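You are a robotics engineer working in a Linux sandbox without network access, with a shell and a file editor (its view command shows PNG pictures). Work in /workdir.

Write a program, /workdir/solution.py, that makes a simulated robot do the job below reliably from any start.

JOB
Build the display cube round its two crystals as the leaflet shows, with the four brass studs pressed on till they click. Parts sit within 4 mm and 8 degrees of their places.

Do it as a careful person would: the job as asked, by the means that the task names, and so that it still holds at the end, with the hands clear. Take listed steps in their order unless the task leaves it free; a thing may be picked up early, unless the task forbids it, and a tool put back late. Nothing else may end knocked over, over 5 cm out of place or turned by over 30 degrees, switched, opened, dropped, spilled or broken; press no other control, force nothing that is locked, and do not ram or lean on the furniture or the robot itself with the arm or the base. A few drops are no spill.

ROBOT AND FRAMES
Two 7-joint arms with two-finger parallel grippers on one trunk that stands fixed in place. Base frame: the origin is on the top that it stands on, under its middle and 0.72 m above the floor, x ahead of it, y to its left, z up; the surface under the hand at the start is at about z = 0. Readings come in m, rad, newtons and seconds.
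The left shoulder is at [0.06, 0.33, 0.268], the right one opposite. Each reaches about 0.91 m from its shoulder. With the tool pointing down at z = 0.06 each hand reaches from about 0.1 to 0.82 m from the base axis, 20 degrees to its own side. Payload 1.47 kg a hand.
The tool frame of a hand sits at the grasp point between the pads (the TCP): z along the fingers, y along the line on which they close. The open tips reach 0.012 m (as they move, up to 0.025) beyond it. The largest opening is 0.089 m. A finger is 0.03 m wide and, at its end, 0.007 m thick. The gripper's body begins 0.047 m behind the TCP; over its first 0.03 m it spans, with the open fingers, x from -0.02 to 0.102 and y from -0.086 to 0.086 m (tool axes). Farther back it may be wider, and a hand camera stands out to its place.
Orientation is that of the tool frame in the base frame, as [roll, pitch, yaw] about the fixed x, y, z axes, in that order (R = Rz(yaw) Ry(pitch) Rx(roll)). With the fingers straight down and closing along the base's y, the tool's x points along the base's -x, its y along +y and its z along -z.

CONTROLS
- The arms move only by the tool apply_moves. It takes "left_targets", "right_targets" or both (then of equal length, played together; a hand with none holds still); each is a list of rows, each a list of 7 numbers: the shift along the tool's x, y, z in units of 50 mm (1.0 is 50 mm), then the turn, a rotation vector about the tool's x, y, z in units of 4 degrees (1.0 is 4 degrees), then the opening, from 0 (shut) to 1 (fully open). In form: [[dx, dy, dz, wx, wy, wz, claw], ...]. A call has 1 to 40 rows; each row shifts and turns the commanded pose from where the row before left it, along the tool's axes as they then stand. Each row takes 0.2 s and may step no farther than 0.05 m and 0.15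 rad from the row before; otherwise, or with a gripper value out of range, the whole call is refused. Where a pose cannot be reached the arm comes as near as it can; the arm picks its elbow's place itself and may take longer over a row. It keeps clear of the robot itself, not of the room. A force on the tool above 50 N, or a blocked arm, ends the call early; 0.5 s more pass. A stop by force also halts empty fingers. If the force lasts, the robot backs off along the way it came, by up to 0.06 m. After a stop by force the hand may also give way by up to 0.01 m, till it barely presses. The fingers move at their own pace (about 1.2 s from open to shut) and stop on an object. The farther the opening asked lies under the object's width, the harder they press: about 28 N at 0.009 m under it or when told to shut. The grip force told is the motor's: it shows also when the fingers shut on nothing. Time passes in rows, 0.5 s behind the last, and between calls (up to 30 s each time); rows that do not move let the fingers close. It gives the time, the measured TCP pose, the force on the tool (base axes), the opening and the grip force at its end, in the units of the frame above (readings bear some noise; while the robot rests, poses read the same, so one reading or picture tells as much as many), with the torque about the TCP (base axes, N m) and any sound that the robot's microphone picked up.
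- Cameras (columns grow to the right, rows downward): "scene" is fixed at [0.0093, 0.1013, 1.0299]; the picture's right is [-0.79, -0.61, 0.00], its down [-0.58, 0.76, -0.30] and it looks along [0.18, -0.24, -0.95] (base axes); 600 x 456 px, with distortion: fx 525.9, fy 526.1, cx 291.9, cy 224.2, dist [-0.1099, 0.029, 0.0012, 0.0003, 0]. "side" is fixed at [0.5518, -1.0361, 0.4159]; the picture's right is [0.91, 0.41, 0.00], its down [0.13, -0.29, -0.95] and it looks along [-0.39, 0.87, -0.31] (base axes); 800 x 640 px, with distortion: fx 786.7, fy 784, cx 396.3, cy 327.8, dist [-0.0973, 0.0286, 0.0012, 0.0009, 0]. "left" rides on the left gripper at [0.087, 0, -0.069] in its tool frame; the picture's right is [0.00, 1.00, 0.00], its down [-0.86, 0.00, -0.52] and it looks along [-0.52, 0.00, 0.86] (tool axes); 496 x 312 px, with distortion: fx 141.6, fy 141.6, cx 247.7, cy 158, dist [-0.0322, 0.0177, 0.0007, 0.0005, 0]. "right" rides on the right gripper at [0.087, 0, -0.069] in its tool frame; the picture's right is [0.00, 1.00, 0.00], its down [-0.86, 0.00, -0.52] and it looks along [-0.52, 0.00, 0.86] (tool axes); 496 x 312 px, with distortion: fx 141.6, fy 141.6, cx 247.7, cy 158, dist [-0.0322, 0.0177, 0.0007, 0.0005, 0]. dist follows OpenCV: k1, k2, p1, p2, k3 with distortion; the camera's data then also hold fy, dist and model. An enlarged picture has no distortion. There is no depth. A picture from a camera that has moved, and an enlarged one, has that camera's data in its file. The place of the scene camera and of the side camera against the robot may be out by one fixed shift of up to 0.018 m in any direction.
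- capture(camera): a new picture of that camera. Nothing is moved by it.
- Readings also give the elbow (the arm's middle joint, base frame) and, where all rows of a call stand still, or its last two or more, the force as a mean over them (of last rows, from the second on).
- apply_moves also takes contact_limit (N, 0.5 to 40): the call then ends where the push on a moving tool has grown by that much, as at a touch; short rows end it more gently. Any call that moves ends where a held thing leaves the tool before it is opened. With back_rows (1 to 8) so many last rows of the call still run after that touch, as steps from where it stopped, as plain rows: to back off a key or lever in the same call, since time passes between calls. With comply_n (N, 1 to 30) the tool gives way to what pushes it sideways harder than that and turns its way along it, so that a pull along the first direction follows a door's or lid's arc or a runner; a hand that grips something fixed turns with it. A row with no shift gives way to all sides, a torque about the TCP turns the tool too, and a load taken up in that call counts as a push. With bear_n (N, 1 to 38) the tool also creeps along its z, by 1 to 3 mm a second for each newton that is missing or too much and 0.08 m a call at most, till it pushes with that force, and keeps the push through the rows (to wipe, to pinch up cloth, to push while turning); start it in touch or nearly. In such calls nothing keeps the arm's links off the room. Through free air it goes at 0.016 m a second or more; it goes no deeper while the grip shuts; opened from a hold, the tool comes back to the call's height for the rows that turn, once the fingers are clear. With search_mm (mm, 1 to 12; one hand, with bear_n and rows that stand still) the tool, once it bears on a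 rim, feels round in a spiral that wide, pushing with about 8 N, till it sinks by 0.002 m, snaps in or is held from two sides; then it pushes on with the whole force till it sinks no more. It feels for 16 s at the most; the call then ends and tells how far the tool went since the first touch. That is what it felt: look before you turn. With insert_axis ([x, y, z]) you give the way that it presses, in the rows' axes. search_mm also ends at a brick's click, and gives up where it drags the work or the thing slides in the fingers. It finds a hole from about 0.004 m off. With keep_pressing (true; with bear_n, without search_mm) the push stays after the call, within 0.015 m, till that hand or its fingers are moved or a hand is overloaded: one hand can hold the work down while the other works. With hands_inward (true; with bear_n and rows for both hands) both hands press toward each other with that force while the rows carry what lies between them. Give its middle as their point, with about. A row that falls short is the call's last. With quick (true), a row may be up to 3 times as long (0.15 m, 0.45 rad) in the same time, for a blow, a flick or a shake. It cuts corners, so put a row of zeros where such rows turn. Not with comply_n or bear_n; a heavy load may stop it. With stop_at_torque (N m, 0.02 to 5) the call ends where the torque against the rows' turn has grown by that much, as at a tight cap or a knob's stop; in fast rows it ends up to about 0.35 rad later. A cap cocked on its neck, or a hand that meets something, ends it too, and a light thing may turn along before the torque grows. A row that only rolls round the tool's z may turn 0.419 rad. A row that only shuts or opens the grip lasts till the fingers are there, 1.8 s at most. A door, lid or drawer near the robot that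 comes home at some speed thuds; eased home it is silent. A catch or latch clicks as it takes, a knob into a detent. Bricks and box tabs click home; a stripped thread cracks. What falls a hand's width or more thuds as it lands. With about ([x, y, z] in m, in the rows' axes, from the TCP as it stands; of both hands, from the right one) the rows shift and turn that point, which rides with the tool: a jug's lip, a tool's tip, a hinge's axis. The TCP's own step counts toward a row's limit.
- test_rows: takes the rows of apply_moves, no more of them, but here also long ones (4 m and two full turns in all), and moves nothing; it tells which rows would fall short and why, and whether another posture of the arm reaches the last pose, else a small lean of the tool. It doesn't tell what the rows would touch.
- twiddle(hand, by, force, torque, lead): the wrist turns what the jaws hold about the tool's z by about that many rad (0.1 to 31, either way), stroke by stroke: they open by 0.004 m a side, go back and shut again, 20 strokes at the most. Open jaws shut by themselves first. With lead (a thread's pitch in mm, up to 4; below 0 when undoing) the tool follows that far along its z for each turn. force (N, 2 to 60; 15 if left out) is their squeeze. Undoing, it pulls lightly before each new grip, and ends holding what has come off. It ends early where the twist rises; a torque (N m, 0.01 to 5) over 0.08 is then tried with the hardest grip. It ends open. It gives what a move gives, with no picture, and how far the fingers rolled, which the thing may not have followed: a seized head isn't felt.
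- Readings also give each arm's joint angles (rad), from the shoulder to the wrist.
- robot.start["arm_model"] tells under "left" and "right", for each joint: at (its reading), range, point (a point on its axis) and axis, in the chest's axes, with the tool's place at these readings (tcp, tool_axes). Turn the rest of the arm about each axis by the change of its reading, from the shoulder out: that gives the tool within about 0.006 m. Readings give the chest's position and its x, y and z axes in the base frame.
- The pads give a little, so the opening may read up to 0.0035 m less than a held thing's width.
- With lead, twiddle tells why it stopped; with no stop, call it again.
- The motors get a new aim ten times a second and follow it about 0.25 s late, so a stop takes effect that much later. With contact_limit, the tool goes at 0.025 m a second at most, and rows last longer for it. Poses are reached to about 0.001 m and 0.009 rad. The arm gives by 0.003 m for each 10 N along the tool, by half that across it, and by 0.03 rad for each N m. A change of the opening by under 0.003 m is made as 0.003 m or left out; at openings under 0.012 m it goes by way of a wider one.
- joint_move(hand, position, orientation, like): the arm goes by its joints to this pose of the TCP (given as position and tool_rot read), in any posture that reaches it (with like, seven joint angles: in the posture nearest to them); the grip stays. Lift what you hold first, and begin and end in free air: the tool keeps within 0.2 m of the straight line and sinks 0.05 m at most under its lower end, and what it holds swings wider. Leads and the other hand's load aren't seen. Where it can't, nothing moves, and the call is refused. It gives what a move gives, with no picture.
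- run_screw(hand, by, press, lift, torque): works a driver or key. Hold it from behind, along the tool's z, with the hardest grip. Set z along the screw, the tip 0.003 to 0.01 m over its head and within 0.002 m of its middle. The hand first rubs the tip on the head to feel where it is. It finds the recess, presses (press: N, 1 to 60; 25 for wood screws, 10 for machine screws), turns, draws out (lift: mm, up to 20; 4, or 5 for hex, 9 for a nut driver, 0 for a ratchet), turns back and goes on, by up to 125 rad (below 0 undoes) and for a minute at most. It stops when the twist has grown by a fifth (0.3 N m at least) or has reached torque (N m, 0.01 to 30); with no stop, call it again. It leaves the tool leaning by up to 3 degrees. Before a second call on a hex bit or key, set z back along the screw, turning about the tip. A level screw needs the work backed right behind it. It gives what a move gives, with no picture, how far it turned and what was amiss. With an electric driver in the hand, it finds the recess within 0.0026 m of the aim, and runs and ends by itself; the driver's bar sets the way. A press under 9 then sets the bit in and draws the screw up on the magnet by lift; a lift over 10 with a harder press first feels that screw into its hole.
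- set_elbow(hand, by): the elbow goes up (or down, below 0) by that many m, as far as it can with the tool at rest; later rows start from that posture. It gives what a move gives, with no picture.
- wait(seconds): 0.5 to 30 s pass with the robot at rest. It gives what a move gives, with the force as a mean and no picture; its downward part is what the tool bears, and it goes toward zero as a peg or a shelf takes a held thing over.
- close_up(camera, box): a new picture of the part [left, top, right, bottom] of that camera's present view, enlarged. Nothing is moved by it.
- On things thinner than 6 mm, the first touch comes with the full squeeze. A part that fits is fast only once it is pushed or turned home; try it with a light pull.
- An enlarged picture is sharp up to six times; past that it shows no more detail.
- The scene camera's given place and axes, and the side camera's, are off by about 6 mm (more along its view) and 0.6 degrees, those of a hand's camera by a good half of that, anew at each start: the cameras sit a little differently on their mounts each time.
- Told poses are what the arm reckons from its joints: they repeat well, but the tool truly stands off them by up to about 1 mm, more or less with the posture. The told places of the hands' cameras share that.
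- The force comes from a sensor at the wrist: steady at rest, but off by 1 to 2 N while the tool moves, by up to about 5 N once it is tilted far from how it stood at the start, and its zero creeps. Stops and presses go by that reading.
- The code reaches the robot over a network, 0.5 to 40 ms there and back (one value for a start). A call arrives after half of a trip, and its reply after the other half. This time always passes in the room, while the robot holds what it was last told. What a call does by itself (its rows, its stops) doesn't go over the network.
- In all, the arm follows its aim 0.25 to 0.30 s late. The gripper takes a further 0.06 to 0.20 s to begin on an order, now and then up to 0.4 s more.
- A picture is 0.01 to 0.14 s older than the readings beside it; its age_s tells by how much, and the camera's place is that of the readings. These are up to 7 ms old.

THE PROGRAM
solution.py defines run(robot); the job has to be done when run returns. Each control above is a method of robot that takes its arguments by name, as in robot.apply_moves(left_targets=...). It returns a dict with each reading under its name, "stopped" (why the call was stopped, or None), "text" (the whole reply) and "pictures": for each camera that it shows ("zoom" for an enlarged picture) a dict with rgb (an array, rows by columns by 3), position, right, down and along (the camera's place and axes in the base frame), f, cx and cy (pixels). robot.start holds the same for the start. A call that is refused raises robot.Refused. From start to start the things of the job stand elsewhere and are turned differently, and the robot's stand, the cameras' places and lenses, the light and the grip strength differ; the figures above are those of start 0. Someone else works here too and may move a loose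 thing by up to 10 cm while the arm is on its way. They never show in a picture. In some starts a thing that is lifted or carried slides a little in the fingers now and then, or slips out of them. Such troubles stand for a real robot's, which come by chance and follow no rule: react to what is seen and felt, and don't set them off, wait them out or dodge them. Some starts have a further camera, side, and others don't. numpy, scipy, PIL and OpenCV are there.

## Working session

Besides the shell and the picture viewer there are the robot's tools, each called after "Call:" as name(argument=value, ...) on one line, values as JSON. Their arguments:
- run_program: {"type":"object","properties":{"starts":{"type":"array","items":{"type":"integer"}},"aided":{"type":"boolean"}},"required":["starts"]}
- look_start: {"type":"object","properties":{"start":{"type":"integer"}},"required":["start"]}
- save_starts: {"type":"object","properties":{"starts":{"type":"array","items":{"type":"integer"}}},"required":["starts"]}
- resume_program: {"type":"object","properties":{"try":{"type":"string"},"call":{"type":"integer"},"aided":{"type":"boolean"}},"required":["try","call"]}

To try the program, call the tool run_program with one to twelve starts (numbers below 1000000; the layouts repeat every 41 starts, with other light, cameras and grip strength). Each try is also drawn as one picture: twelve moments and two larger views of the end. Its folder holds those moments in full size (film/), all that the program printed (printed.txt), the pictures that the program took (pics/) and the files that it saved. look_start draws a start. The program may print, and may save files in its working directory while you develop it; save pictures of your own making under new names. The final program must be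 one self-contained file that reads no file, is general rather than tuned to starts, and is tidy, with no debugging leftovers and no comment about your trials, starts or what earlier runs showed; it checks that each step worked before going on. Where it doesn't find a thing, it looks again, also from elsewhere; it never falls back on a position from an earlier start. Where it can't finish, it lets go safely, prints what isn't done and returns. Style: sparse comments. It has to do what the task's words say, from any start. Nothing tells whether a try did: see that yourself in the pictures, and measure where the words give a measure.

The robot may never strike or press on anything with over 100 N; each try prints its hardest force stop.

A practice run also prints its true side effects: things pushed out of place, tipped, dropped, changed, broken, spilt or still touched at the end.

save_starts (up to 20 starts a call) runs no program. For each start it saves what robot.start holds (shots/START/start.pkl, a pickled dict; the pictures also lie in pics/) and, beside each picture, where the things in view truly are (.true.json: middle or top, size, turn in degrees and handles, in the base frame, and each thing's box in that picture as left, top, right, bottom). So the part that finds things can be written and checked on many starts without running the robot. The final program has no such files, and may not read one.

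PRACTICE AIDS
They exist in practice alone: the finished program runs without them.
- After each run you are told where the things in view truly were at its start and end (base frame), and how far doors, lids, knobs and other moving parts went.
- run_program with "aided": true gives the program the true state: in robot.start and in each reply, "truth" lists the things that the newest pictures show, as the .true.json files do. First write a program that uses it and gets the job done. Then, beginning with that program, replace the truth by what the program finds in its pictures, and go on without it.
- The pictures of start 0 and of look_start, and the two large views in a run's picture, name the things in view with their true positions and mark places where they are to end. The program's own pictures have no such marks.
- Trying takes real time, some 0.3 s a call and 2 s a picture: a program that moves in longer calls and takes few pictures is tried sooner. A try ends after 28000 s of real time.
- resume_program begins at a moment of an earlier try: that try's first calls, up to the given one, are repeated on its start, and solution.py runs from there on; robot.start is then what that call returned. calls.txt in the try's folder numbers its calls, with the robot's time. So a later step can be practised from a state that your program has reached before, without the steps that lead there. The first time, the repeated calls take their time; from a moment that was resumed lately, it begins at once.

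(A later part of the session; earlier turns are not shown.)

```bash
cd /workdir && cat src/i_job.py
```

```text
# ---------------------------------------------------------------- handling parts

class Load:
    def __init__(self, part, way, pose):
        self.part, self.way, self.pose, self.home = part, way, pose, part.pose
        self.across = 1 if way.grip.yaw == ALONG else 0  # the part's axis along which the fingers close
        self.box = self.view = self.taken = None  # a picture of it in the hand, and its pose then
        self.slide, self.fits = 0.0, False
        self.turn = np.eye(4)  # how it is to stand in its place

    def tool_at(self, place, height, aside=(0, 0)):
        """The tool's pose with the part so far above its place, and beside it."""
        return moved(place.pose() @ flat(*aside) @ self.turn @ inv(self.pose), height * UP)


class Handler(Finder):
    def sight(self, arm, part):
        """Measures a loose part from where the hand is; tells whether it is there."""
        kind = part.kind
        view = arm.zoom(round_about(part.corners(), .012))
        turns = [0] if kind.round else np.radians(np.arange(-90, 90, 7.5) if kind is CLIP else [-4, -2, 0, 2, 4])
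        reach, give = .012, (.003, .003, 1e-5, 1e-4, 1e-4, 1e-4 if kind.round else .06)
        if kind.upright_pane:
            reach, give = (.01, 0), (.003, 1e-4, 1e-5, 1e-4, .02, .06)
        score, pose = sweep(kind.shape, [view], part.pose, reach, .001, turns)
        pose, quality = fit(kind.shape, [view], pose, give)
        snap("sight " + kind.name, view, (kind.shape, pose))  # DEBUG
        log("  sight", kind.name, mm(pose), "off", mm(inv(part.pose) @ pose), round(score, 2), round(quality, 2), terr(kind, pose))  # DEBUG
        if quality > .45:
            part.pose = pose
        return quality > .45

    def pick(self, parts, plan):
        """Takes up one of the parts as plan says; gives the arm and the rest of the plan."""
        for _ in range(5):
            part, way, *onward = plan(parts)
            parts, kind, arm = [part], part.kind, way.arm
            log("pick", kind.name, round(np.degrees(kind.lean)), arm.name, way.tilt, way.grip.width, round(way.opening - way.grip.width, 3), "relay" if onward[0] is not None else "", onward[1:], max(a.reply["time"] for a in self.arms))  # DEBUG
            self.send(arm, way.posture, way.opening)
            planned = part.pose
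            if not self.sight(arm, part):
                arm.barred.append(planned @ way.tool)
                raise Lost(part)
            if norm(planned[:3, 3] - part.at) < .004 and norm(turn_between(planned, part.pose)) < .08:
                break
        goal = part.pose @ way.tool
        outside = moved(goal, way.away)
        if arm.glide(outside) and arm.glide(goal, contact_limit=6):
            arm.grip(0)
            if kind.round:
                part.pose = part.pose @ flat(0, 0, way.yaw - ACROSS)
            arm.load = Load(part, way, inv(arm.T) @ part.pose)
        log("  gap", arm.gap, arm.force, mm(inv(goal) @ arm.T), arm.reply["stopped"])  # DEBUG
        if not (arm.load and arm.holding()):
            arm.load = None
            arm.barred.append(goal)
            arm.grip(way.opening)
            arm.glide(outside)
            raise Lost(part)
        self.centre_load(arm)
        arm.glide(outside, step=.012)
        log("  lifted", arm.gap, arm.force, arm.reply["stopped"])  # DEBUG
        self.confirm_hold(arm)
        mishap(self, arm, None)  # DEBUG
        return arm, *onward

    def centre_load(self, arm):
        """The fingers square the part up and centre it; the picture tells where along them it lies."""
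        load = arm.load
        kind, side = load.part.kind, load.across
        pose = load.pose.copy()
        pose[1, 3] = 0
        axis = pose[:3, side] * np.sign(pose[1, side])
        if load.way.grip.yaw is not None or kind.round:
            pose[:3, :3] = rot(np.cross(axis, [0, 1, 0])) @ pose[:3, :3]
        load.box = arm.camera_at(arm.T).box_round(round_about(load.part.corners(), .008))
        load.view = arm.view(load.box)
        give = vec(.001, 1e-5 if kind.upright_pane else .001, 1e-5, 1e-4, 1e-4, 1e-4)
        give[side] = .0005
        seen, quality = fit(kind.shape, [load.view], arm.T @ pose, give)
        snap("grip " + kind.name, load.view, (kind.shape, seen))  # DEBUG
        log("  grip", mm(inv(arm.T @ pose) @ seen), round(quality, 2), terr(kind, seen))  # DEBUG
        load.pose = inv(arm.T) @ seen if quality > .45 else pose
        load.taken = arm.T @ load.pose

    def check_load(self, arm):
        """Notes how far the part has slid in the fingers; of a pane it only tells whether it is as it was."""
        self.confirm_hold(arm)
        load = arm.load
        view = arm.view(load.box)
        slide, alike = slide_between(load.part.kind.shape, load.taken, load.view, view)
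        if alike > .3 and not load.part.kind.upright_pane:
            load.pose = inv(arm.T) @ moved(arm.T @ load.pose, (load.slide - slide) * UP)
            load.slide = slide
        snap("load " + load.part.kind.name, view, (load.part.kind.shape, arm.T @ load.pose))  # DEBUG
        log("  load", round(slide * 1e3, 1), round(alike, 2), arm.gap, terr(load.part.kind, arm.T @ load.pose))  # DEBUG
        return alike > .45 and abs(slide) < .0012

    def check_foot(self, arm):
        """Measures the foot of a pane that hangs from the fingers."""
        kind, pose = arm.load.part.kind, arm.T @ arm.load.pose
        shape, ends = foot_shape(kind), put(pose, np.outer([-.5, .5], [0, kind.body[0][1], 0]))
        view = arm.zoom(ends[[np.argmin(norm(ends - put(arm.T, arm.eye[:3, 3])))]])
        _, seen = sweep(shape, [view], pose, (.001, .009), .0005)
        seen, quality = fit(shape, [view], seen, (.0005, .002, 1e-5, 1e-5, 1e-5, 1e-5), (.001, .0007))
        snap("foot " + kind.name, view, (shape, seen))  # DEBUG
        log("  foot", mm(inv(pose) @ seen), round(quality, 2), terr(kind, seen))  # DEBUG
        if quality > .5:
            arm.load.pose = inv(arm.T) @ seen

    def bring(self, arm, target, any_turn=False, tilt=None):
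        """Carries the load to above its place; gives the way in and out there."""
        load = arm.load
        grip, part = load.way.grip, load.part
        self.make_room(arm)
        yaws, tilt = self.yaws(None if any_turn else grip.yaw), load.way.tilt if tilt is None else tilt
        way = self.way(arm, part, target, grip, yaws, tilt) or self.way(arm, part, target, grip, yaws, tilt, TIGHT)
        if not way:
            raise Stuck(f"the {part.kind.name} can't be brought to its place")
        self.travel(arm, way.posture)
        load.turn = flat(0, 0, way.yaw - (ACROSS if part.kind.round else load.way.yaw))
        return way

    def let_go(self, arm, way):
        load = arm.load
        arm.press(arm.T, 1)
        self.confirm_hold(arm)
        load.part.pose = arm.T @ load.pose
        arm.grip(way.opening)
        arm.load = None
        arm.glide(moved(arm.aim, way.away), step=.012)

    def set_down(self, arm, spot):
        part = arm.load.part
        way = self.bring(arm, spot, any_turn=not part.kind.upright_pane)
        self.check_load(arm)
        goal = spot @ arm.load.turn @ inv(arm.load.pose)
        arm.glide(moved(goal, (.026 if part.kind.upright_pane else .008) * UP), contact_limit=6)
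        arm.glide(moved(goal, -.005 * UP), step=.001, contact_limit=3)
        log("  set down", mm(inv(spot @ arm.load.turn) @ arm.T @ arm.load.pose), arm.force, arm.reply["stopped"])  # DEBUG
        self.let_go(arm, way)
        part.pose = flat(*part.at[:2], yaw_of(part.pose), spot[2, 3])

    def stand_up(self, part):
        """Turns a fallen part toward upright, about the line on which the fingers close, and sets it down."""
        arm, spot, tilt = self.pick([part], lambda _: self.turn_plan(part))
        way = self.bring(arm, spot, True, tilt)
        self.confirm_hold(arm)
        goal = spot @ way.tool
        goal = moved(goal, -put(goal @ arm.load.pose, part.kind.shape.corners)[:, 2].min() * UP)
        arm.glide(moved(goal, .012 * UP), contact_limit=6)
        arm.glide(moved(goal, -.005 * UP), step=.001, contact_limit=3)
        log("  stood", mm(inv(goal) @ arm.T), arm.force, arm.reply["stopped"])  # DEBUG
        snap("stood", arm.view(arm.load.box), (part.kind.shape, arm.T @ arm.load.pose))  # DEBUG
        self.let_go(arm, way)
        part.pose = flat(*part.at[:2])
        raise Lost(part)

    def shove(self, part):
        """Pushes a small part that no hand can take toward the open; failing that, allows the failed grips again."""
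        stroke = part.kind.base in SMALL and self.shove_plan(part)
        if not stroke:
            if not any(arm.shunned or arm.barred for arm in self.arms):
                raise Trouble(f"no hand can take the {part.kind.name}")
            for arm in self.arms:
                arm.shunned, arm.barred = [], []
            return
        arm, posture, start, stop, end = stroke
        log("shove", part.kind.name, arm.name, mm(part.pose), mm(start), mm(stop))  # DEBUG
        self.send(arm, posture, 0)
        if arm.glide(start, contact_limit=5) and arm.glide(stop, step=.004, contact_limit=6):
            part.pose = moved(part.pose, end - part.at)
            arm.glide(moved(stop, .004 * unit((start - stop)[:3, 3])))
        arm.barred.append(start)
        log("  shoved", mm(arm.T), arm.force, arm.reply["stopped"])  # DEBUG
        arm.glide(moved(arm.aim, .06 * UP), step=.012)
        raise Lost(part)

    def put_aside(self, arm):
        """Sets the load down again: a pane in its slot, anything else on an open spot or where it came from."""
        load = arm.load
        for spot in ([] if load.part.kind.upright_pane else self.free_spots(load.part)) + [load.home]:
            try:
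                return self.set_down(arm, spot)
            except (Stuck, NoWay):
                continue
        raise Trouble(f"there is nowhere to put the {load.part.kind.name}")


# ---------------------------------------------------------------- the job

class Place:
    """Where one part belongs: on the part of another place, or midway between several."""

    def __init__(self, kind, bases, offset):
        self.kind, self.bases, self.offset = kind, bases, offset
        self.part, self.clicked = None, False

    def holds(self, part):
        off = inv(self.pose()) @ part.pose
        square = self.kind.round or abs(wrap(yaw_of(off), np.pi)) < .12
        return part.kind is self.kind and norm(off[:2, 3]) < .004 and abs(off[2, 3]) < .004 and lean_of(off) < .04 and square

    def pose(self):
        poses = [base.part.pose @ self.offset for base in self.bases]
        at = np.array([T[:3, 3] for T in poses])
        if len(poses) == 1:
            return flat(*at[0, :2], yaw_of(poses[0]), at[0, 2])
        along = at[2:].mean(0) - at[:2].mean(0)
        return flat(*at.mean(0)[:2], np.arctan2(along[1], along[0]), at[:, 2].mean())


class Job(Handler):
    def __init__(self, robot):
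        super().__init__(robot)
        self.ground = ground = Place(PLINTH, [], None)
        self.unseated = None
        sides = [Place(SIDE, [ground], flat(x, 0, 0, FLOOR)) for x in (-SIDE_X, SIDE_X)]
        clips = [Place(CLIP, [side], flat(0, y, 0, PANE_HEIGHT)) for side in sides for y in (-TAB_Y, TAB_Y)]
        self.places = [Place(TALL, [ground], flat(-RING_X, RING_Y, 0, FLOOR)),
                       Place(SQUAT, [ground], flat(RING_X, RING_Y, 0, FLOOR)),
                       Place(MIRROR, [ground], flat(0, BACK_Y, np.pi / 2, FLOOR)), *sides, *clips,
                       Place(TOP, clips, flat(0, 0, 0, CLIP_BODY)),
                       *[Place(STUD, [clip], flat(0, 0, 0, CLIP_BODY + GLASS)) for clip in clips]]

    def measure(self, arm, part, view, reach):
        """Measures the plinth, or a part that is already on it; tells whether it was seen."""
        kind, screens, windows = part.kind, self.screens(part), (.0015, .001, .0007)
        give = {PLINTH: vec(.001, .001, 1e-5, 1e-5, 1e-5, .005), SIDE: vec(.0005, .001, 1e-5, 1e-5, .015, .005),
                CLIP: vec(.002, .002, 1e-5, 1e-5, 1e-5, .02), TOP: vec(.002, .002, .001, .005, .005, .01)
                }.get(kind, vec(.001, .001, .001, .01, .01, 1e-5 if kind.round else .01))
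        if kind.upright_pane and abs(put(inv(part.pose), view.T[:3, 3])[0]) < .03:
            give[1], reach = 1e-5, (reach, 0)
        pose, quality = fit(kind.shape, [view], part.pose, give, windows, screens)
        _, start = sweep(kind.shape, [view], part.pose, reach, .001, screens=screens)
        other, merit = fit(kind.shape, [view], start, give, windows, screens)
        if merit > quality + .12:
            pose, quality = other, merit
        snap("measure " + kind.name, view, (kind.shape, pose))  # DEBUG
        log("  measure", kind.name, mm(inv(self.the(PLINTH).pose) @ pose), round(quality, 2), terr(kind, pose))  # DEBUG
        if quality > .4:
            self.shift(part, pose)
        return quality > .4

    def measure_bases(self, arm, place):
        view = arm.zoom(round_about(np.vstack([base.part.corners() for base in place.bases]), .005))
        for base in place.bases:
            self.measure(arm, base.part, view, .003)

    def height_left(self, arm, place):
        self.confirm_hold(arm)
        log("  at", mm(inv(place.pose() @ arm.load.turn) @ arm.T @ arm.load.pose), arm.force, arm.gap)  # DEBUG
        return (arm.T @ arm.load.pose)[2, 3] - place.pose()[2, 3]

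    def feel_foot(self, arm, place):
        """Touches both ends of the channel with a pane's foot, which tells how the pane hangs in the fingers."""
        load, depth, aside, touches = arm.load, place.kind.depth, .012, []
        arm.glide(moved(arm.aim, max(depth + .045 - self.height_left(arm, place), 0) * UP))
        height = depth + .045
        for along in (-aside, aside):
            arm.glide(load.tool_at(place, height, (0, along)), contact_limit=6)
            arm.glide(load.tool_at(place, depth - .008, (0, along)), step=.0015, contact_limit=3)
            touches.append(self.height_left(arm, place))
            height = touches[0] + .013
            arm.glide(load.tool_at(place, touches[-1] + .013, (0, along)))
        turn = (touches[0] - touches[1]) / (place.kind.body[0][1] - 2 * aside + .004)
        grip = frame(load.way.grip.hold * UP)
        swing = frame(R=rot([turn * (abs(turn) > .012) * np.sign(load.turn[0, 0]), 0, 0]))
        load.pose = load.pose @ grip @ swing @ inv(grip) @ frame((depth - np.mean(touches)) * UP)
        load.view, load.taken = arm.view(load.box), arm.T @ load.pose
        log("  felt", np.round(touches, 4), round(np.degrees(turn), 1), terr(place.kind, load.taken))  # DEBUG

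    def lower_pane(self, arm, place):
        """Lowers a pane into its channel, moving away from an end that it comes down on."""
        load, depth, along = arm.load, place.kind.depth, 0.0
        for n, across in enumerate(.001 * vec(0, 0, -1, 1, 0, -1, 1, 0, -1, 1)):
            if not self.check_load(arm) or n in (4, 7):
                self.feel_foot(arm, place)
                along = 0.0
            arm.glide(load.tool_at(place, depth + .018, (across, along)), contact_limit=6)
            self.check_foot(arm)
            self.measure_bases(arm, place)
            arm.settle(load.tool_at(place, depth + .016, (across, along)))
            mouth = place.pose()[:3, 3] + depth * UP
            unburdened, hanging = arm.force, arm.twist_about(mouth)
            arm.glide(load.tool_at(place, -.003, (across, along)), step=.001, contact_limit=3)
            arm.bear_down(load.tool_at(place, 0, (across, along)), 4, unburdened)
            if self.height_left(arm, place) < depth - .009:
                return True
            twist = (arm.twist_about(mouth) - hanging) @ place.pose()[:3, 0]
            along -= .0012 * np.sign(twist) * (abs(twist) > .04)
            log("  MISSED", twist, along)  # DEBUG
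            arm.glide(moved(arm.aim, .03 * UP), step=.005)
        return False

    def lower_part(self, arm, place):
        """Lowers a part into its ring or onto its tab or pins, trying round about if it doesn't go down."""
        load, kind = arm.load, place.kind
        play, rest = .0035 if kind is STUD else .002, np.inf

        def short():
            if self.height_left(arm, place) > play:
                self.check_load(arm)
            return self.height_left(arm, place)

        for aside in .0013 * vec([0, 0], [0, 0], [0, 1], [0, -1], [1, 0], [-1, 0], [0, 2], [0, -2], [2, 0], [-2, 0]):
            self.check_load(arm)
            arm.glide(load.tool_at(place, kind.depth + .018, aside), contact_limit=6)
            self.check_load(arm)
            self.measure_bases(arm, place)
            arm.settle(load.tool_at(place, kind.depth + .016, aside))
            unburdened, goal = arm.force, load.tool_at(place, -.003, aside)
            arm.glide(goal, step=.001, contact_limit=3)
            if short() < kind.depth - .002 or kind in SMALL:
                for force in (4, 7):
                    goal = arm.bear_down(goal, force, unburdened)
                if short() > play + .001 and kind in SMALL:
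                    arm.feel_in(10)
                before, rest = rest, short()
                if rest < play + .002 * (abs(rest - before) < .0007):  # the same depth twice may be its seat, too
                    return True
            log("  MISSED")  # DEBUG
            arm.glide(moved(arm.aim, .015 * UP), step=.005)
        return False

    def fit_in(self, arm, place):
        part, plinth = arm.load.part, self.the(PLINTH)
        kind = part.kind
        way = self.bring(arm, place.pose())
        if not self.measure(arm, plinth, arm.zoom(plinth.corners()), .006):
            arm.shunned.append(way.posture)
            raise Lost(plinth)
        arm.heard = ""
        if not (self.lower_pane if kind.upright_pane else self.lower_part)(arm, place):
            arm.glide(arm.load.tool_at(place, kind.lift), step=.012)
            raise Stuck(f"the {kind.name} doesn't go in")
        self.let_go(arm, way)
        part.pose = moved(part.pose, (place.pose()[2, 3] - part.at[2]) * UP)
        place.clicked = "snap" in arm.heard
        if not self.measure(arm, part, arm.zoom(round_about(part.corners(), .01)), .003) and not kind.upright_pane:
            raise Lost(part)
        self.finish(arm, part, place)

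    def finish(self, arm, part, place):
        if part.kind.upright_pane:
            self.inspect(arm, part, place)
        if part.kind is STUD and not place.clicked:
            self.click_home(arm, part)
        part.placed, place.part = True, part

    def inspect(self, arm, pane, place):
        """Looks at a pane from the side, to see that it stands square in its channel and where along it."""
        plinth = self.the(PLINTH)
        sides = [down(yaw_of(pane.pose) + a + b, tilt) for b in (0, .4, -.4) for tilt in (0, .3, -.3) for a in (0, np.pi)]
        goals = [frame(pane.at + .06 * UP - R @ vec(-.025, 0, .135), R) for R in sides]
        found = self.space(arm, .012).postures(goals, arm.q)
        if not found:
            return
        self.send(arm, min(found, key=lambda f: f[2] + .05 * f[0])[1])
        self.measure(arm, plinth, arm.zoom(plinth.corners()), .003)
        view, shape, screens = arm.zoom(round_about(pane.corners(), .015)), pane.kind.shape, self.screens()
        seat = place.pose() @ flat(0, 0, np.pi * (abs(wrap(yaw_of(pane.pose) - yaw_of(place.pose()))) > 1))
        pose, quality = fit(shape, [view], seat, (.0003, .002, 1e-5, 1e-5, .015, .005), screens=screens)
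        _, start = sweep(shape, [view], moved(seat, .011 * UP), .012, .002, np.radians(range(-14, 15, 2)), screens, (1, 2))
        other, merit = fit(shape, [view], start, (.0003, .002, .002, .03, .01, .005), (.003, .002, .001, .0007), screens)
        snap("inspect", view, (shape, pose))  # DEBUG
        log("  inspect", mm(inv(seat) @ pose), round(quality, 2), terr(pane.kind, pose), mm(inv(seat) @ other), round(merit, 2))  # DEBUG
        if merit > max(quality + .15, .45) and (lean_of(other) > .05 or other[2, 3] > seat[2, 3] + .005):
            pane.pose = other
            raise Stuck(f"the {pane.kind.name} isn't down in its channel")
        if quality > .4:
            pane.pose = pose

    def click_home(self, arm, stud):
        """Presses the stud on with the shut fingertips."""
        R, above, arm.heard = arm.aim[:3, :3], arm.aim, ""
        for _ in range(2):
            pose = frame(stud.at + STUD.height * UP - R @ fingertip(R), R)
            arm.grip(0)
            arm.glide(moved(pose, .012 * UP))
            arm.glide(moved(pose, -.004 * UP), step=.002, contact_limit=4)
            log("  touch", mm(inv(pose) @ arm.T), arm.force)  # DEBUG
            for force in (7, 13, 19, 25, 31, 36):
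                arm.press(pose, force)
                log("  press", force, mm(inv(pose) @ arm.T), arm.force)  # DEBUG
                if "snap" in arm.heard:
                    break
            arm.press(pose, 1)
            arm.glide(above)
            arm.grip(.04)
            self.measure(arm, stud, arm.zoom(round_about(stud.corners(), .01)), .003)
            if "snap" in arm.heard:
                return
        raise Stuck("the stud doesn't click")

    def fetch(self, place):
        """Takes up a part for this place, or does what has to come before that."""
        target = place.pose()
        loose = sorted((p for p in self.every(place.kind) if not p.placed), key=lambda p: norm(p.at - target[:3, 3]))
        fallen = [p for p in loose if p.kind.lean]
        if place.holds(loose[0]) and loose[0] is not self.unseated:
            _, way, _ = self.plan(loose[:1], target)
            self.send(way.arm, way.posture, way.opening)
            self.finish(way.arm, loose[0], place)
        elif fallen:
            self.stand_up(fallen[0])
        else:
            arm, spot = self.pick(loose, lambda parts: self.plan(parts, target))
            arm.load.fits = spot is None
            if spot is not None:
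                self.set_down(arm, spot)

    def clear_site(self):
        """Moves a small part that the walls would put out of reach to an open spot; tells whether there was one."""
        for part in self.every(CLIP) + self.every(STUD):
            self.parts.append(Part(CUBE, self.the(PLINTH).pose))
            spots = [] if part.kind.lean or self.in_reach(part, TIGHT) else self.free_spots(part)
            self.parts.pop()
            if spots and self.in_reach(part, AWKWARD):
                self.set_down(*self.pick([part], lambda _: self.shift_plan(part, spots)))
                return True
        return False

    def hints(self, part, place):
        """Where a part that has just been lost is likely to be."""
        near = part.kind is place.kind and norm((part.at - place.pose()[:3, 3])[:2]) < .03
        return [place.pose()] if near else [part.pose] if part.kind.base in SMALL else []

    def step(self, place):
        arm = next((a for a in self.arms if a.load), None)
        if self.lost and (arm is None or self.lost[0].kind is PLINTH):
            self.find_again(self.hints(self.lost[0], place))
        elif arm and (self.lost or not arm.load.fits):
            self.put_aside(arm)
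        elif arm:
            self.fit_in(arm, place)
        elif all(part.placed for part in self.every(place.kind)):
            self.look_for(place.kind)
        else:
            try:
                if not (place.kind in (TALL, MIRROR) and self.clear_site()):
                    self.fetch(place)
            except OutOfReach as trouble:
                self.shove(trouble.part)

    def build(self):
        self.prepare()
        self.ground.part = self.the(PLINTH)
        for place in self.places:
            doom(self.robot, place)  # DEBUG
            for _ in range(24):
                try:
                    self.step(place)
                except Lost as trouble:
                    log("LOST", trouble)  # DEBUG
                    tell(self.robot, trouble.part.kind.name)  # DEBUG
                    self.lost += [trouble.part] * (trouble.part not in self.lost)
                except Stuck as trouble:
                    log("TROUBLE", trouble)  # DEBUG
                    self.unseated = min(self.every(place.kind), key=lambda p: norm(p.at - place.pose()[:3, 3]))
                    for arm in self.arms:
                        if arm.load:
                            arm.load.fits = False
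                except (NoWay, self.robot.Refused) as trouble:
                    log("TROUBLE", trouble)  # DEBUG
                if place.part:
                    break
            else:
                raise Trouble(f"the {place.kind.name} doesn't get to its place")

    def stand_back(self):
        """Sets down what a hand still holds and takes both hands away."""
        for arm in sorted(self.arms, key=lambda a: a.load is None):
            try:
                if arm.load:
                    self.put_aside(arm)
                self.rise(arm)
                self.make_room(arm.other)
            except (Trouble, self.robot.Refused) as trouble:
                print(trouble)


def run(robot):
    robot = Spy(robot)  # DEBUG
    job = Job(robot)
    try:
        job.build()
    except Exception as trouble:
        print("stopped:", trouble)
        log(__import__("traceback").format_exc())  # DEBUG
    job.stand_back()
    left = [place.kind.name for place in job.places if place.part is None]
    print("not done: " + ", ".join(left) if left else "the cube is built")
```

```bash
cd /workdir && cat src/a_kin.py src/dbg.py src/c_arm.py
```

```text
"""Builds the display cube: crystals, mirror, side panes, clips, top pane, studs."""
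from collections import namedtuple
from itertools import product
from copy import copy

import cv2
import numpy as np
from scipy.optimize import least_squares
from scipy.spatial.transform import Rotation

# ---------------------------------------------------------------- geometry

HANDS = ("left", "right")
UP = np.array([0.0, 0.0, 1.0])


class Trouble(Exception):
    """A step that could not be done as planned."""


class NoWay(Trouble):
    """An arm can't get to where it was sent."""


class Stuck(Trouble):
    """A part can't be put in its place as it is held."""


class OutOfReach(Trouble):
    def __init__(self, part):
        super().__init__(f"no hand can take the {part.kind.name}")
        self.part = part


class Lost(Trouble):
    """A thing is not where it was last seen."""

    def __init__(self, part):
        super().__init__(f"the {part.kind.name} is not where it was")
        self.part = part


def vec(*v):
    return np.array(v, float)


def norm(v):
    return np.linalg.norm(v, axis=-1)


def rot(v):
    return Rotation.from_rotvec(v).as_matrix()


def rotvec(R):
    return Rotation.from_matrix(R).as_rotvec()


def rz(a):
    return rot([0, 0, a])


def wrap(a, period=2 * np.pi):
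    return (a + period / 2) % period - period / 2


def frame(p=(0, 0, 0), R=None):
    T = np.eye(4)
    T[:3, 3] = p
    if R is not None:
        T[:3, :3] = R
    return T


def flat(x, y, yaw=0.0, z=0.0):
    return frame((x, y, z), rz(yaw))


def inv(T):
    return frame(-T[:3, :3].T @ T[:3, 3], T[:3, :3].T)


def put(T, points):
    return np.asarray(points, float) @ T[:3, :3].T + T[:3, 3]


def moved(T, d):
    return frame(T[:3, 3] + d, T[:3, :3])


def round_about(points, margin):
    return np.vstack([points + d for d in margin * np.vstack([np.eye(3)[:2], -np.eye(3)[:2]])])


def nudge(x):
    return frame(x[:3], rot(x[3:6]))


def yaw_of(T):
    return np.arctan2(T[1, 0], T[0, 0])


def lean_of(T):
    return np.arccos(np.clip(T[2, 2], -1, 1))


def down(yaw, tilt=0.0):
    """Fingers down, camera looking toward yaw; a tilt above 0 raises the camera and turns it downward."""
    return rz(yaw) @ np.diag([-1.0, 1.0, -1.0]) @ rot([0, tilt, 0])


# ---------------------------------------------------------------- arm model

# The right arm with all joints at zero, from its shoulder; the left arm is its mirror image.
JOINT_AT = vec([0, 0, 0], [0, 0, 0], [0, 0, .293], [.0525, 0, .293], [-.025, 0, .6355], [-.025, 0, .6355],
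               [-.101, 0, .7325])
TOOL_ZERO = frame((-.101, 0, .8823), np.diag([-1.0, -1.0, 1.0]))
LINK_BALLS = vec(  # link, x, y, z, radius
    [1, 0, 0, -.08, .049], [1, 0, -.005, 0, .055],
    [2, 0, .07, 0, .053], [2, 0, .07, .057, .051], [2, 0, .07, .115, .053], [2, 0, .01, .11, .05],
    [2, 0, 0, .17, .047],
    [3, .008, .005, .235, .047], [3, .05, .022, .293, .053],
    [4, .05, -.06, .293, .053], [4, .012, -.06, .337, .049], [4, -.022, -.06, .378, .052],
    [4, -.025, 0, .38, .048], [4, -.025, 0, .43, .045],
    [5, -.025, 0, .477, .046], [5, -.025, -.04, .525, .042], [5, -.025, -.055, .578, .04],
    [5, -.025, -.052, .635, .046],
    [6, -.025, .012, .635, .05], [6, -.065, .01, .635, .048], [6, -.101, 0, .632, .05],
    [6, -.101, 0, .69, .046], [6, -.158, 0, .62, .024])
LINK = LINK_BALLS[:, 0].astype(int)


class Kinematics:
    def __init__(self, hand, start):
        model = start["arm_model"][hand]
        self.shoulder = np.round(vec(*model["point"][0]) + start["chest position"], 3)
        self.mirror = vec(1, -1 if hand == "left" else 1, 1)
        self.low, self.high = np.array(model["range"]).T
        self.low[1] = -1.06  # the upper arm doesn't lean far back

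    def chain(self, q):
        """Turn and shift of every link for many postures, in the unmirrored shoulder frame."""
        n = len(q)
        R, t = np.tile(np.eye(3), (n, 1, 1)), np.zeros((n, 3))
        Rs, ts = [R], [t]
        cos, sin = np.cos(q), np.sin(q)
        for j in range(7):
            a, b = (2, 0) if j % 2 else (0, 1)
            new = R.copy()
            c, s = cos[:, j, None], sin[:, j, None]
            new[:, :, a] = c * R[:, :, a] + s * R[:, :, b]
            new[:, :, b] = c * R[:, :, b] - s * R[:, :, a]
            t = t + (R - new) @ JOINT_AT[j]
            R = new
            Rs.append(R)
            ts.append(t)
        return np.stack(Rs, 1), np.stack(ts, 1)

    def tools(self, R, t):
        m = self.mirror
        T = np.tile(np.eye(4), (len(R), 1, 1))
        T[:, :3, :3] = (R[:, 7] @ TOOL_ZERO[:3, :3]) * np.outer(m, m)
        T[:, :3, 3] = (R[:, 7] @ TOOL_ZERO[:3, 3] + t[:, 7]) * m + self.shoulder
        return T

    def fk(self, q):
        T = self.tools(*self.chain(np.atleast_2d(q)))
        return T if np.ndim(q) > 1 else T[0]

    def balls(self, q):
        R, t = self.chain(np.atleast_2d(q))
        c = np.einsum("nkij,kj->nki", R[:, LINK], LINK_BALLS[:, 1:4]) + t[:, LINK]
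        return c * self.mirror + self.shoulder, self.tools(R, t)

    def ik(self, goals, seeds, steps=40, slack=0.06):
        """Damped least squares from each seed to its goal; gives the postures and which arrived."""
        m = self.mirror
        q = np.array(seeds, float).reshape(-1, 7)
        goals = np.broadcast_to(goals, (len(q), 4, 4))
        gR = goals[:, :3, :3] * np.outer(m, m) @ TOOL_ZERO[:3, :3]
        gp = (goals[:, :3, 3] - self.shoulder) * m
        done = np.zeros(len(q), bool)
        for _ in range(steps):
            k = np.flatnonzero(~done)
            R, t = self.chain(q[k])
            p = R[:, 7] @ TOOL_ZERO[:3, 3] + t[:, 7]
            e = np.hstack([gp[k] - p, .3 * rotvec(gR[k] @ R[:, 7].transpose(0, 2, 1))])
            size = norm(e)
            done[k] = size < 5e-5
            if done.all():
                break
            axes = np.stack([R[:, j, :, 1 if j % 2 else 2] for j in range(7)], 1)
            at = np.einsum("nkij,kj->nki", R[:, :7], JOINT_AT) + t[:, :7]
            J = np.concatenate([np.cross(axes, p[:, None] - at), .3 * axes], 2)
            pull = np.einsum("nji,ni->nj", J, e)
            J[((q[k] <= self.low + slack) & (pull < 0)) | ((q[k] >= self.high - slack) & (pull > 0))] = 0
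            H = J.transpose(0, 2, 1) @ J + (1e-5 + .1 * size ** 2)[:, None, None] * np.eye(6)
            dq = (J @ np.linalg.solve(H, e[..., None]))[..., 0]
            dq *= np.minimum(1, .6 / (np.abs(dq).max(1) + 1e-9))[:, None]
            q[k] = np.clip(q[k] + dq, self.low + slack, self.high - slack)
        return q, done

np.set_printoptions(precision=4,suppress=True,linewidth=170)  # DEBUG
def log(*a):  # DEBUG
    with open('log.txt','a') as f: print(*a,file=f)  # DEBUG
TRUTH=[[]]  # DEBUG
class Spy:  # DEBUG
    def __init__(s,robot): s.robot=robot; s.note(robot.start)  # DEBUG
    def note(s,r):  # DEBUG
        th=r.get('truth',[]); th=[t for v in th.values() for t in v] if isinstance(th,dict) else th  # DEBUG
        TRUTH[0]=th+[dict(o,old=1) for o in TRUTH[0] if not any(t['name']==o['name'] and norm(vec(*t['centre'])-o['centre'])<.012 for t in th)][:40]; return r  # DEBUG
    def __getattr__(s,n): return getattr(s.robot,n)  # DEBUG
    def close_up(s,**k): return s.note(s.robot.close_up(**k))  # DEBUG
    def capture(s,**k): return s.note(s.robot.capture(**k))  # DEBUG
def tell(robot,name):  # DEBUG
    th=[t for c in ('scene','left','right') for t in robot.capture(camera=c).get('truth',[]) if t['name']==TN.get(name,name)]  # DEBUG
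    log('  TRUTH',name,sorted({(tuple(t['centre']),t['tilt']) for t in th}))  # DEBUG
TN={'plinth':'cube plinth','mirror':'mirror pane','clip':'chrome clip','stud':'brass stud','rack':'pane holder'}  # DEBUG
def terr(kind,pose):  # DEBUG
    c=put(pose,[0,0,kind.height/2 if kind.name!='plinth' else .02]); T=[t for t in TRUTH[0] if t['name']==TN.get(kind.name,kind.name)]  # DEBUG
    if not T: return ''  # DEBUG
    t=min(T,key=lambda t:norm(t['centre']-c)); return '%s%s t%d'%('OLD' if 'old' in t else 'TRUE',np.round((t['centre']-c)@pose[:3,:3]*1e3,1),t['tilt'])  # DEBUG
def mm(T): return '[%.1f %.1f %.1f | %.1f %.1f %.1f]'%(*(T[:3,3]*1e3),*np.degrees(Rotation.from_matrix(T[:3,:3]).as_euler('xyz')))  # DEBUG
SNAP=[0]  # DEBUG
MISHAP={}  # DEBUG
DOOM=[None,None]  # DEBUG
def doom(robot,place):  # DEBUG
    DOOM[1]=DOOM[1] or np.random.default_rng(int(robot.start['pictures']['scene']['rgb'].sum())+len(MISHAP)); r=DOOM[1].uniform(size=3); p,lift=MISHAP.get(place.kind.name,(0,0))  # DEBUG
    DOOM[0]=None if r[0]>p else 0 if r[1]<lift else .15+.85*r[2]  # DEBUG
def mishap(job,arm,path):  # DEBUG
    if arm.load and DOOM[0] is not None and (DOOM[0]==0)==(path is None):  # DEBUG
        f,DOOM[0]=DOOM[0],None  # DEBUG
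        if path: u=f*(len(path)-1); k=int(u); arm.swing(path[:k+1]+[path[k]+(u-k)*(path[k+1]-path[k])],job.space(arm,.006))  # DEBUG
        else: arm.glide(moved(arm.aim,.025*UP*(not arm.load.part.kind.upright_pane)))  # DEBUG
        log('INJECT',round(f,2)); arm.grip(arm.gap+.006); arm.grip(0); job.confirm_hold(arm)  # DEBUG
def snap(name,view,*items):  # DEBUG
    import pickle  # DEBUG
    im=view.rgb[...,::-1].copy()  # DEBUG
    for shape,pose in items:  # DEBUG
        for p in shape.shown(view,pose)[1]: cv2.circle(im,tuple(int(x) for x in p*16),10,(0,0,255),-1,cv2.LINE_AA,4)  # DEBUG
    SNAP[0]+=1; cv2.putText(im,'%d %s'%(SNAP[0],name),(4,14),0,.5,(0,255,255),1); cv2.imwrite('s%03d_%s.jpg'%(SNAP[0],name.replace(' ','_')),im)  # DEBUG
    d={k:v for k,v in view.__dict__.items() if k not in('cache','arm')}; d['mount']=view.arm.mount.copy() if view.arm else None; d['hand']=view.arm.name if view.arm else None; d['poses']=[p for _,p in items]  # DEBUG
    pickle.dump(d,open('s%03d.pkl'%SNAP[0],'wb'))  # DEBUG
def keep(name,looks):  # DEBUG
    import pickle  # DEBUG
    pickle.dump([({k:v for k,v in l.view.__dict__.items() if k not in('cache','arm')},l.view.arm and l.view.arm.name,l.table) for l in looks],open(name+'.pkl','wb'))  # DEBUG


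JOINT_STIFFNESS = 950.0
TOOL_GIVE = vec(.00015, .00015, .0003)


class Arm:
    def __init__(self, robot, name):
        self.robot, self.name = robot, name
        self.kin = Kinematics(name, robot.start)
        self.other = self.stand = self.guard = self.load = None
        self.mount, self.bias = np.zeros(6), np.zeros(3)
        self.shunned, self.barred, self.heard = [], [], ""  # postures and grips that have failed
        self.read(robot.start)
        self.aim = self.T
        self.claw = self.gap / MAX_GAP
        self.lens = robot.start["pictures"][name]
        self.eye = inv(self.T) @ View(self.lens).T

    def read(self, reply):
        def get(key):
            return np.array(reply[f"{self.name}_{key}"], float)

        self.T = frame(get("position") - self.bias, Rotation.from_euler("xyz", get("tool_rot")).as_matrix())
        self.q, self.force, self.gap = get("joint angles"), get("force"), float(get("finger_gap"))
        self.torque, self.reply = get("ft_torque"), reply
        return self.listen(reply)

    def listen(self, reply):
        self.heard += "".join(line for line in reply["text"].lower().splitlines() if line.startswith("heard"))
        [log("   ", line) for line in reply["text"].splitlines() if line.startswith("heard")]  # DEBUG
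        return reply

    def allows(self, poses):
        """Which of these poses of the tool are unlike the ones that have failed."""
        allowed = np.ones(len(poses), bool)
        for T in self.barred:
            allowed &= (norm((poses - T)[:, :3, 3]) > .012) | (norm(rotvec(poses[:, :3, :3] @ T[:3, :3].T)) > .22)
        return allowed

    def twist_about(self, point):
        return self.torque + np.cross(self.T[:3, 3] - point, self.force)

    def stands(self, posture):
        return norm(np.diff(self.kin.balls([self.q, posture])[0][:, LINK > 2], axis=0)).max() < .05

    def body(self, q=None):
        """The arm and its gripper as balls: x, y, z, radius."""
        centres, T = self.kin.balls(self.q if q is None else q)
        grip = hand_balls(self.gap)
        return np.vstack([np.c_[centres[0], LINK_BALLS[:, 4]],
                          np.c_[put(T[0], grip[:, :3]), grip[:, 3]][grip[:, 3] > .008]])

    def rows(self, rows, **options):
        return self.read(self.robot.apply_moves(**{self.name + "_targets": rows}, **options))

    def steer(self, goal, step, rest=0, **options):
        start = self.aim
        n = int(max(norm(goal[:3, 3] - start[:3, 3]) / step, norm(turn_between(start, goal)) / .1)) + 1
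        n = min(n, 40 - rest)
        poses = [between(start, goal, k / n) for k in range(n + 1)] + [goal] * rest
        rows = [[*((inv(a) @ b)[:3, 3] / .05), *(turn_between(a, b) / np.radians(4)), self.claw]
                for a, b in zip(poses, poses[1:])]
        self.aim = self.unloaded(self.T, self.force) if self.rows(rows, **options)["stopped"] else goal

    def glide(self, goal, step=.02, **options):
        """A straight move; tells whether it ran to its end."""
        self.steer(goal, step, **options)
        return self.arrived(goal)

    def settle(self, goal):
        """A short move in free air that makes good what it misses its goal by."""
        if self.glide(goal, step=.006) and norm((self.T - goal)[:2, 3]) < .0009:
            return
        self.aim = self.T
        self.glide(goal, step=.006)

    def arrived(self, goal):
        there = norm(self.T[:3, 3] - goal[:3, 3]) < .002 + .0004 * norm(self.force)
        there = there and norm(turn_between(self.T, goal)) < .03 and not self.reply["stopped"]
        self.aim = goal if there else self.T
        return there

    def swing(self, path, space):
        """Follows joint-space waypoints in pieces short enough to be nearly straight; tells whether it arrived."""
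        for a, b in zip(path, path[1:]):
            for n in range(1, 12):
                q = np.linspace(a, b, 2 * n + 1)
                p = self.kin.fk(q)[:, :3, 3]
                bulge = norm(p[1::2] - (p[:-1:2] + p[2::2]) / 2).max()
                if bulge < .025 and (np.abs(b - a) < n * vec(1, 1, 1, 1, 1, 1, 2.2)).all():
                    break
            if not all(self.take_posture(posture, space) for posture in q[2::2]):
                return False
        return True

    def take_posture(self, posture, space, halvings=2):
        goal = self.kin.fk(posture)
        try:
            self.read(self.robot.joint_move(
                hand=self.name, position=goal[:3, 3].tolist(), like=posture.tolist(),
                orientation=Rotation.from_matrix(goal[:3, :3]).as_euler("xyz").tolist()))
        except self.robot.Refused as refusal:
            log("REFUSED", refusal, self.q, posture)  # DEBUG
            if space.slide(self.q, goal) is None:
                halves = ((self.q + posture) / 2, posture)
                return halvings > 0 and all(self.take_posture(q, space, halvings - 1) for q in halves)
            self.glide(moved(goal, -self.bias))
        log("SWING OFF", self.reply["stopped"], posture, self.q) if not (self.arrived(moved(goal, -self.bias)) and self.stands(posture)) else 0  # DEBUG
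        return self.arrived(moved(goal, -self.bias)) and self.stands(posture)

    def grip(self, gap):
        self.claw = float(np.clip(gap / MAX_GAP, 0, 1))
        if self.rows([[0] * 6 + [self.claw]] * 2)["stopped"]:
            self.aim = self.T

    def unloaded(self, T, force):
        """The aim at which the springy arm stands at T while it bears this force."""
        poses = self.kin.fk(self.q + np.vstack([np.zeros(7), 1e-4 * np.eye(7)]))
        J = np.hstack([poses[1:, :3, 3] - poses[0, :3, 3], rotvec(poses[1:, :3, :3] @ poses[0, :3, :3].T)]) / 1e-4
        give = J.T @ J[:, :3] @ force / JOINT_STIFFNESS
        give[:3] += T[:3, :3] @ (TOOL_GIVE * (force @ T[:3, :3]))
        return frame(T[:3, 3] - give[:3], rot(-give[3:]) @ T[:3, :3])

    def press(self, pose, force):
        """Bears straight down with about this force, over pose and at the height that the hand has reached."""
        self.steer(self.unloaded(moved(pose, (self.T[2, 3] - pose[2, 3]) * UP), force * UP), .002, 2)

    def bear_down(self, pose, force, unburdened):
        """Presses till the hand sinks no farther, and gives way a little to what pushes it sideways."""
        aside = np.zeros(3)
        for _ in range(32):
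            height = self.T[2, 3]
            self.press(moved(pose, aside), force)
            push, borne = (self.force - unburdened) * [1, 1, 0], (self.force - unburdened)[2]
            log("    bear", np.round((self.T[:3, 3] - pose[:3, 3]) * 1e3, 1), np.round(self.force - unburdened, 1))  # DEBUG
            if norm(push) > 1 and norm(aside) < .002:
                aside += min(.0003 * norm(push), .0007) * unit(push)
            elif height - self.T[2, 3] < .0005 and borne > force / 2:
                break
        return moved(pose, aside)

    def feel_in(self, force):
        self.rows([[0] * 6 + [self.claw]] * 8, bear_n=force, insert_axis=(-self.T[2, :3]).tolist(), search_mm=3)
        self.aim = self.unloaded(self.T, self.force)

    def holding(self):
        return -.004 < self.gap - self.load.way.grip.width < .003 and self.gap > .0015

    def view(self, box=None):
        if box is None:
            return View(self.listen(self.robot.capture(camera=self.name))["pictures"][self.name], self)
        return View(self.listen(self.robot.close_up(camera=self.name, box=box))["pictures"]["zoom"], self)

    def camera_at(self, T):
        """What the camera would see with the tool at T, without a picture."""
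        view = View(self.lens, self)
        view.told, view.tool = T @ self.eye, T
        return view

    def zoom(self, points):
        """An enlarged picture that holds all the points."""
        return self.view(self.camera_at(self.T).box_round(points))
```

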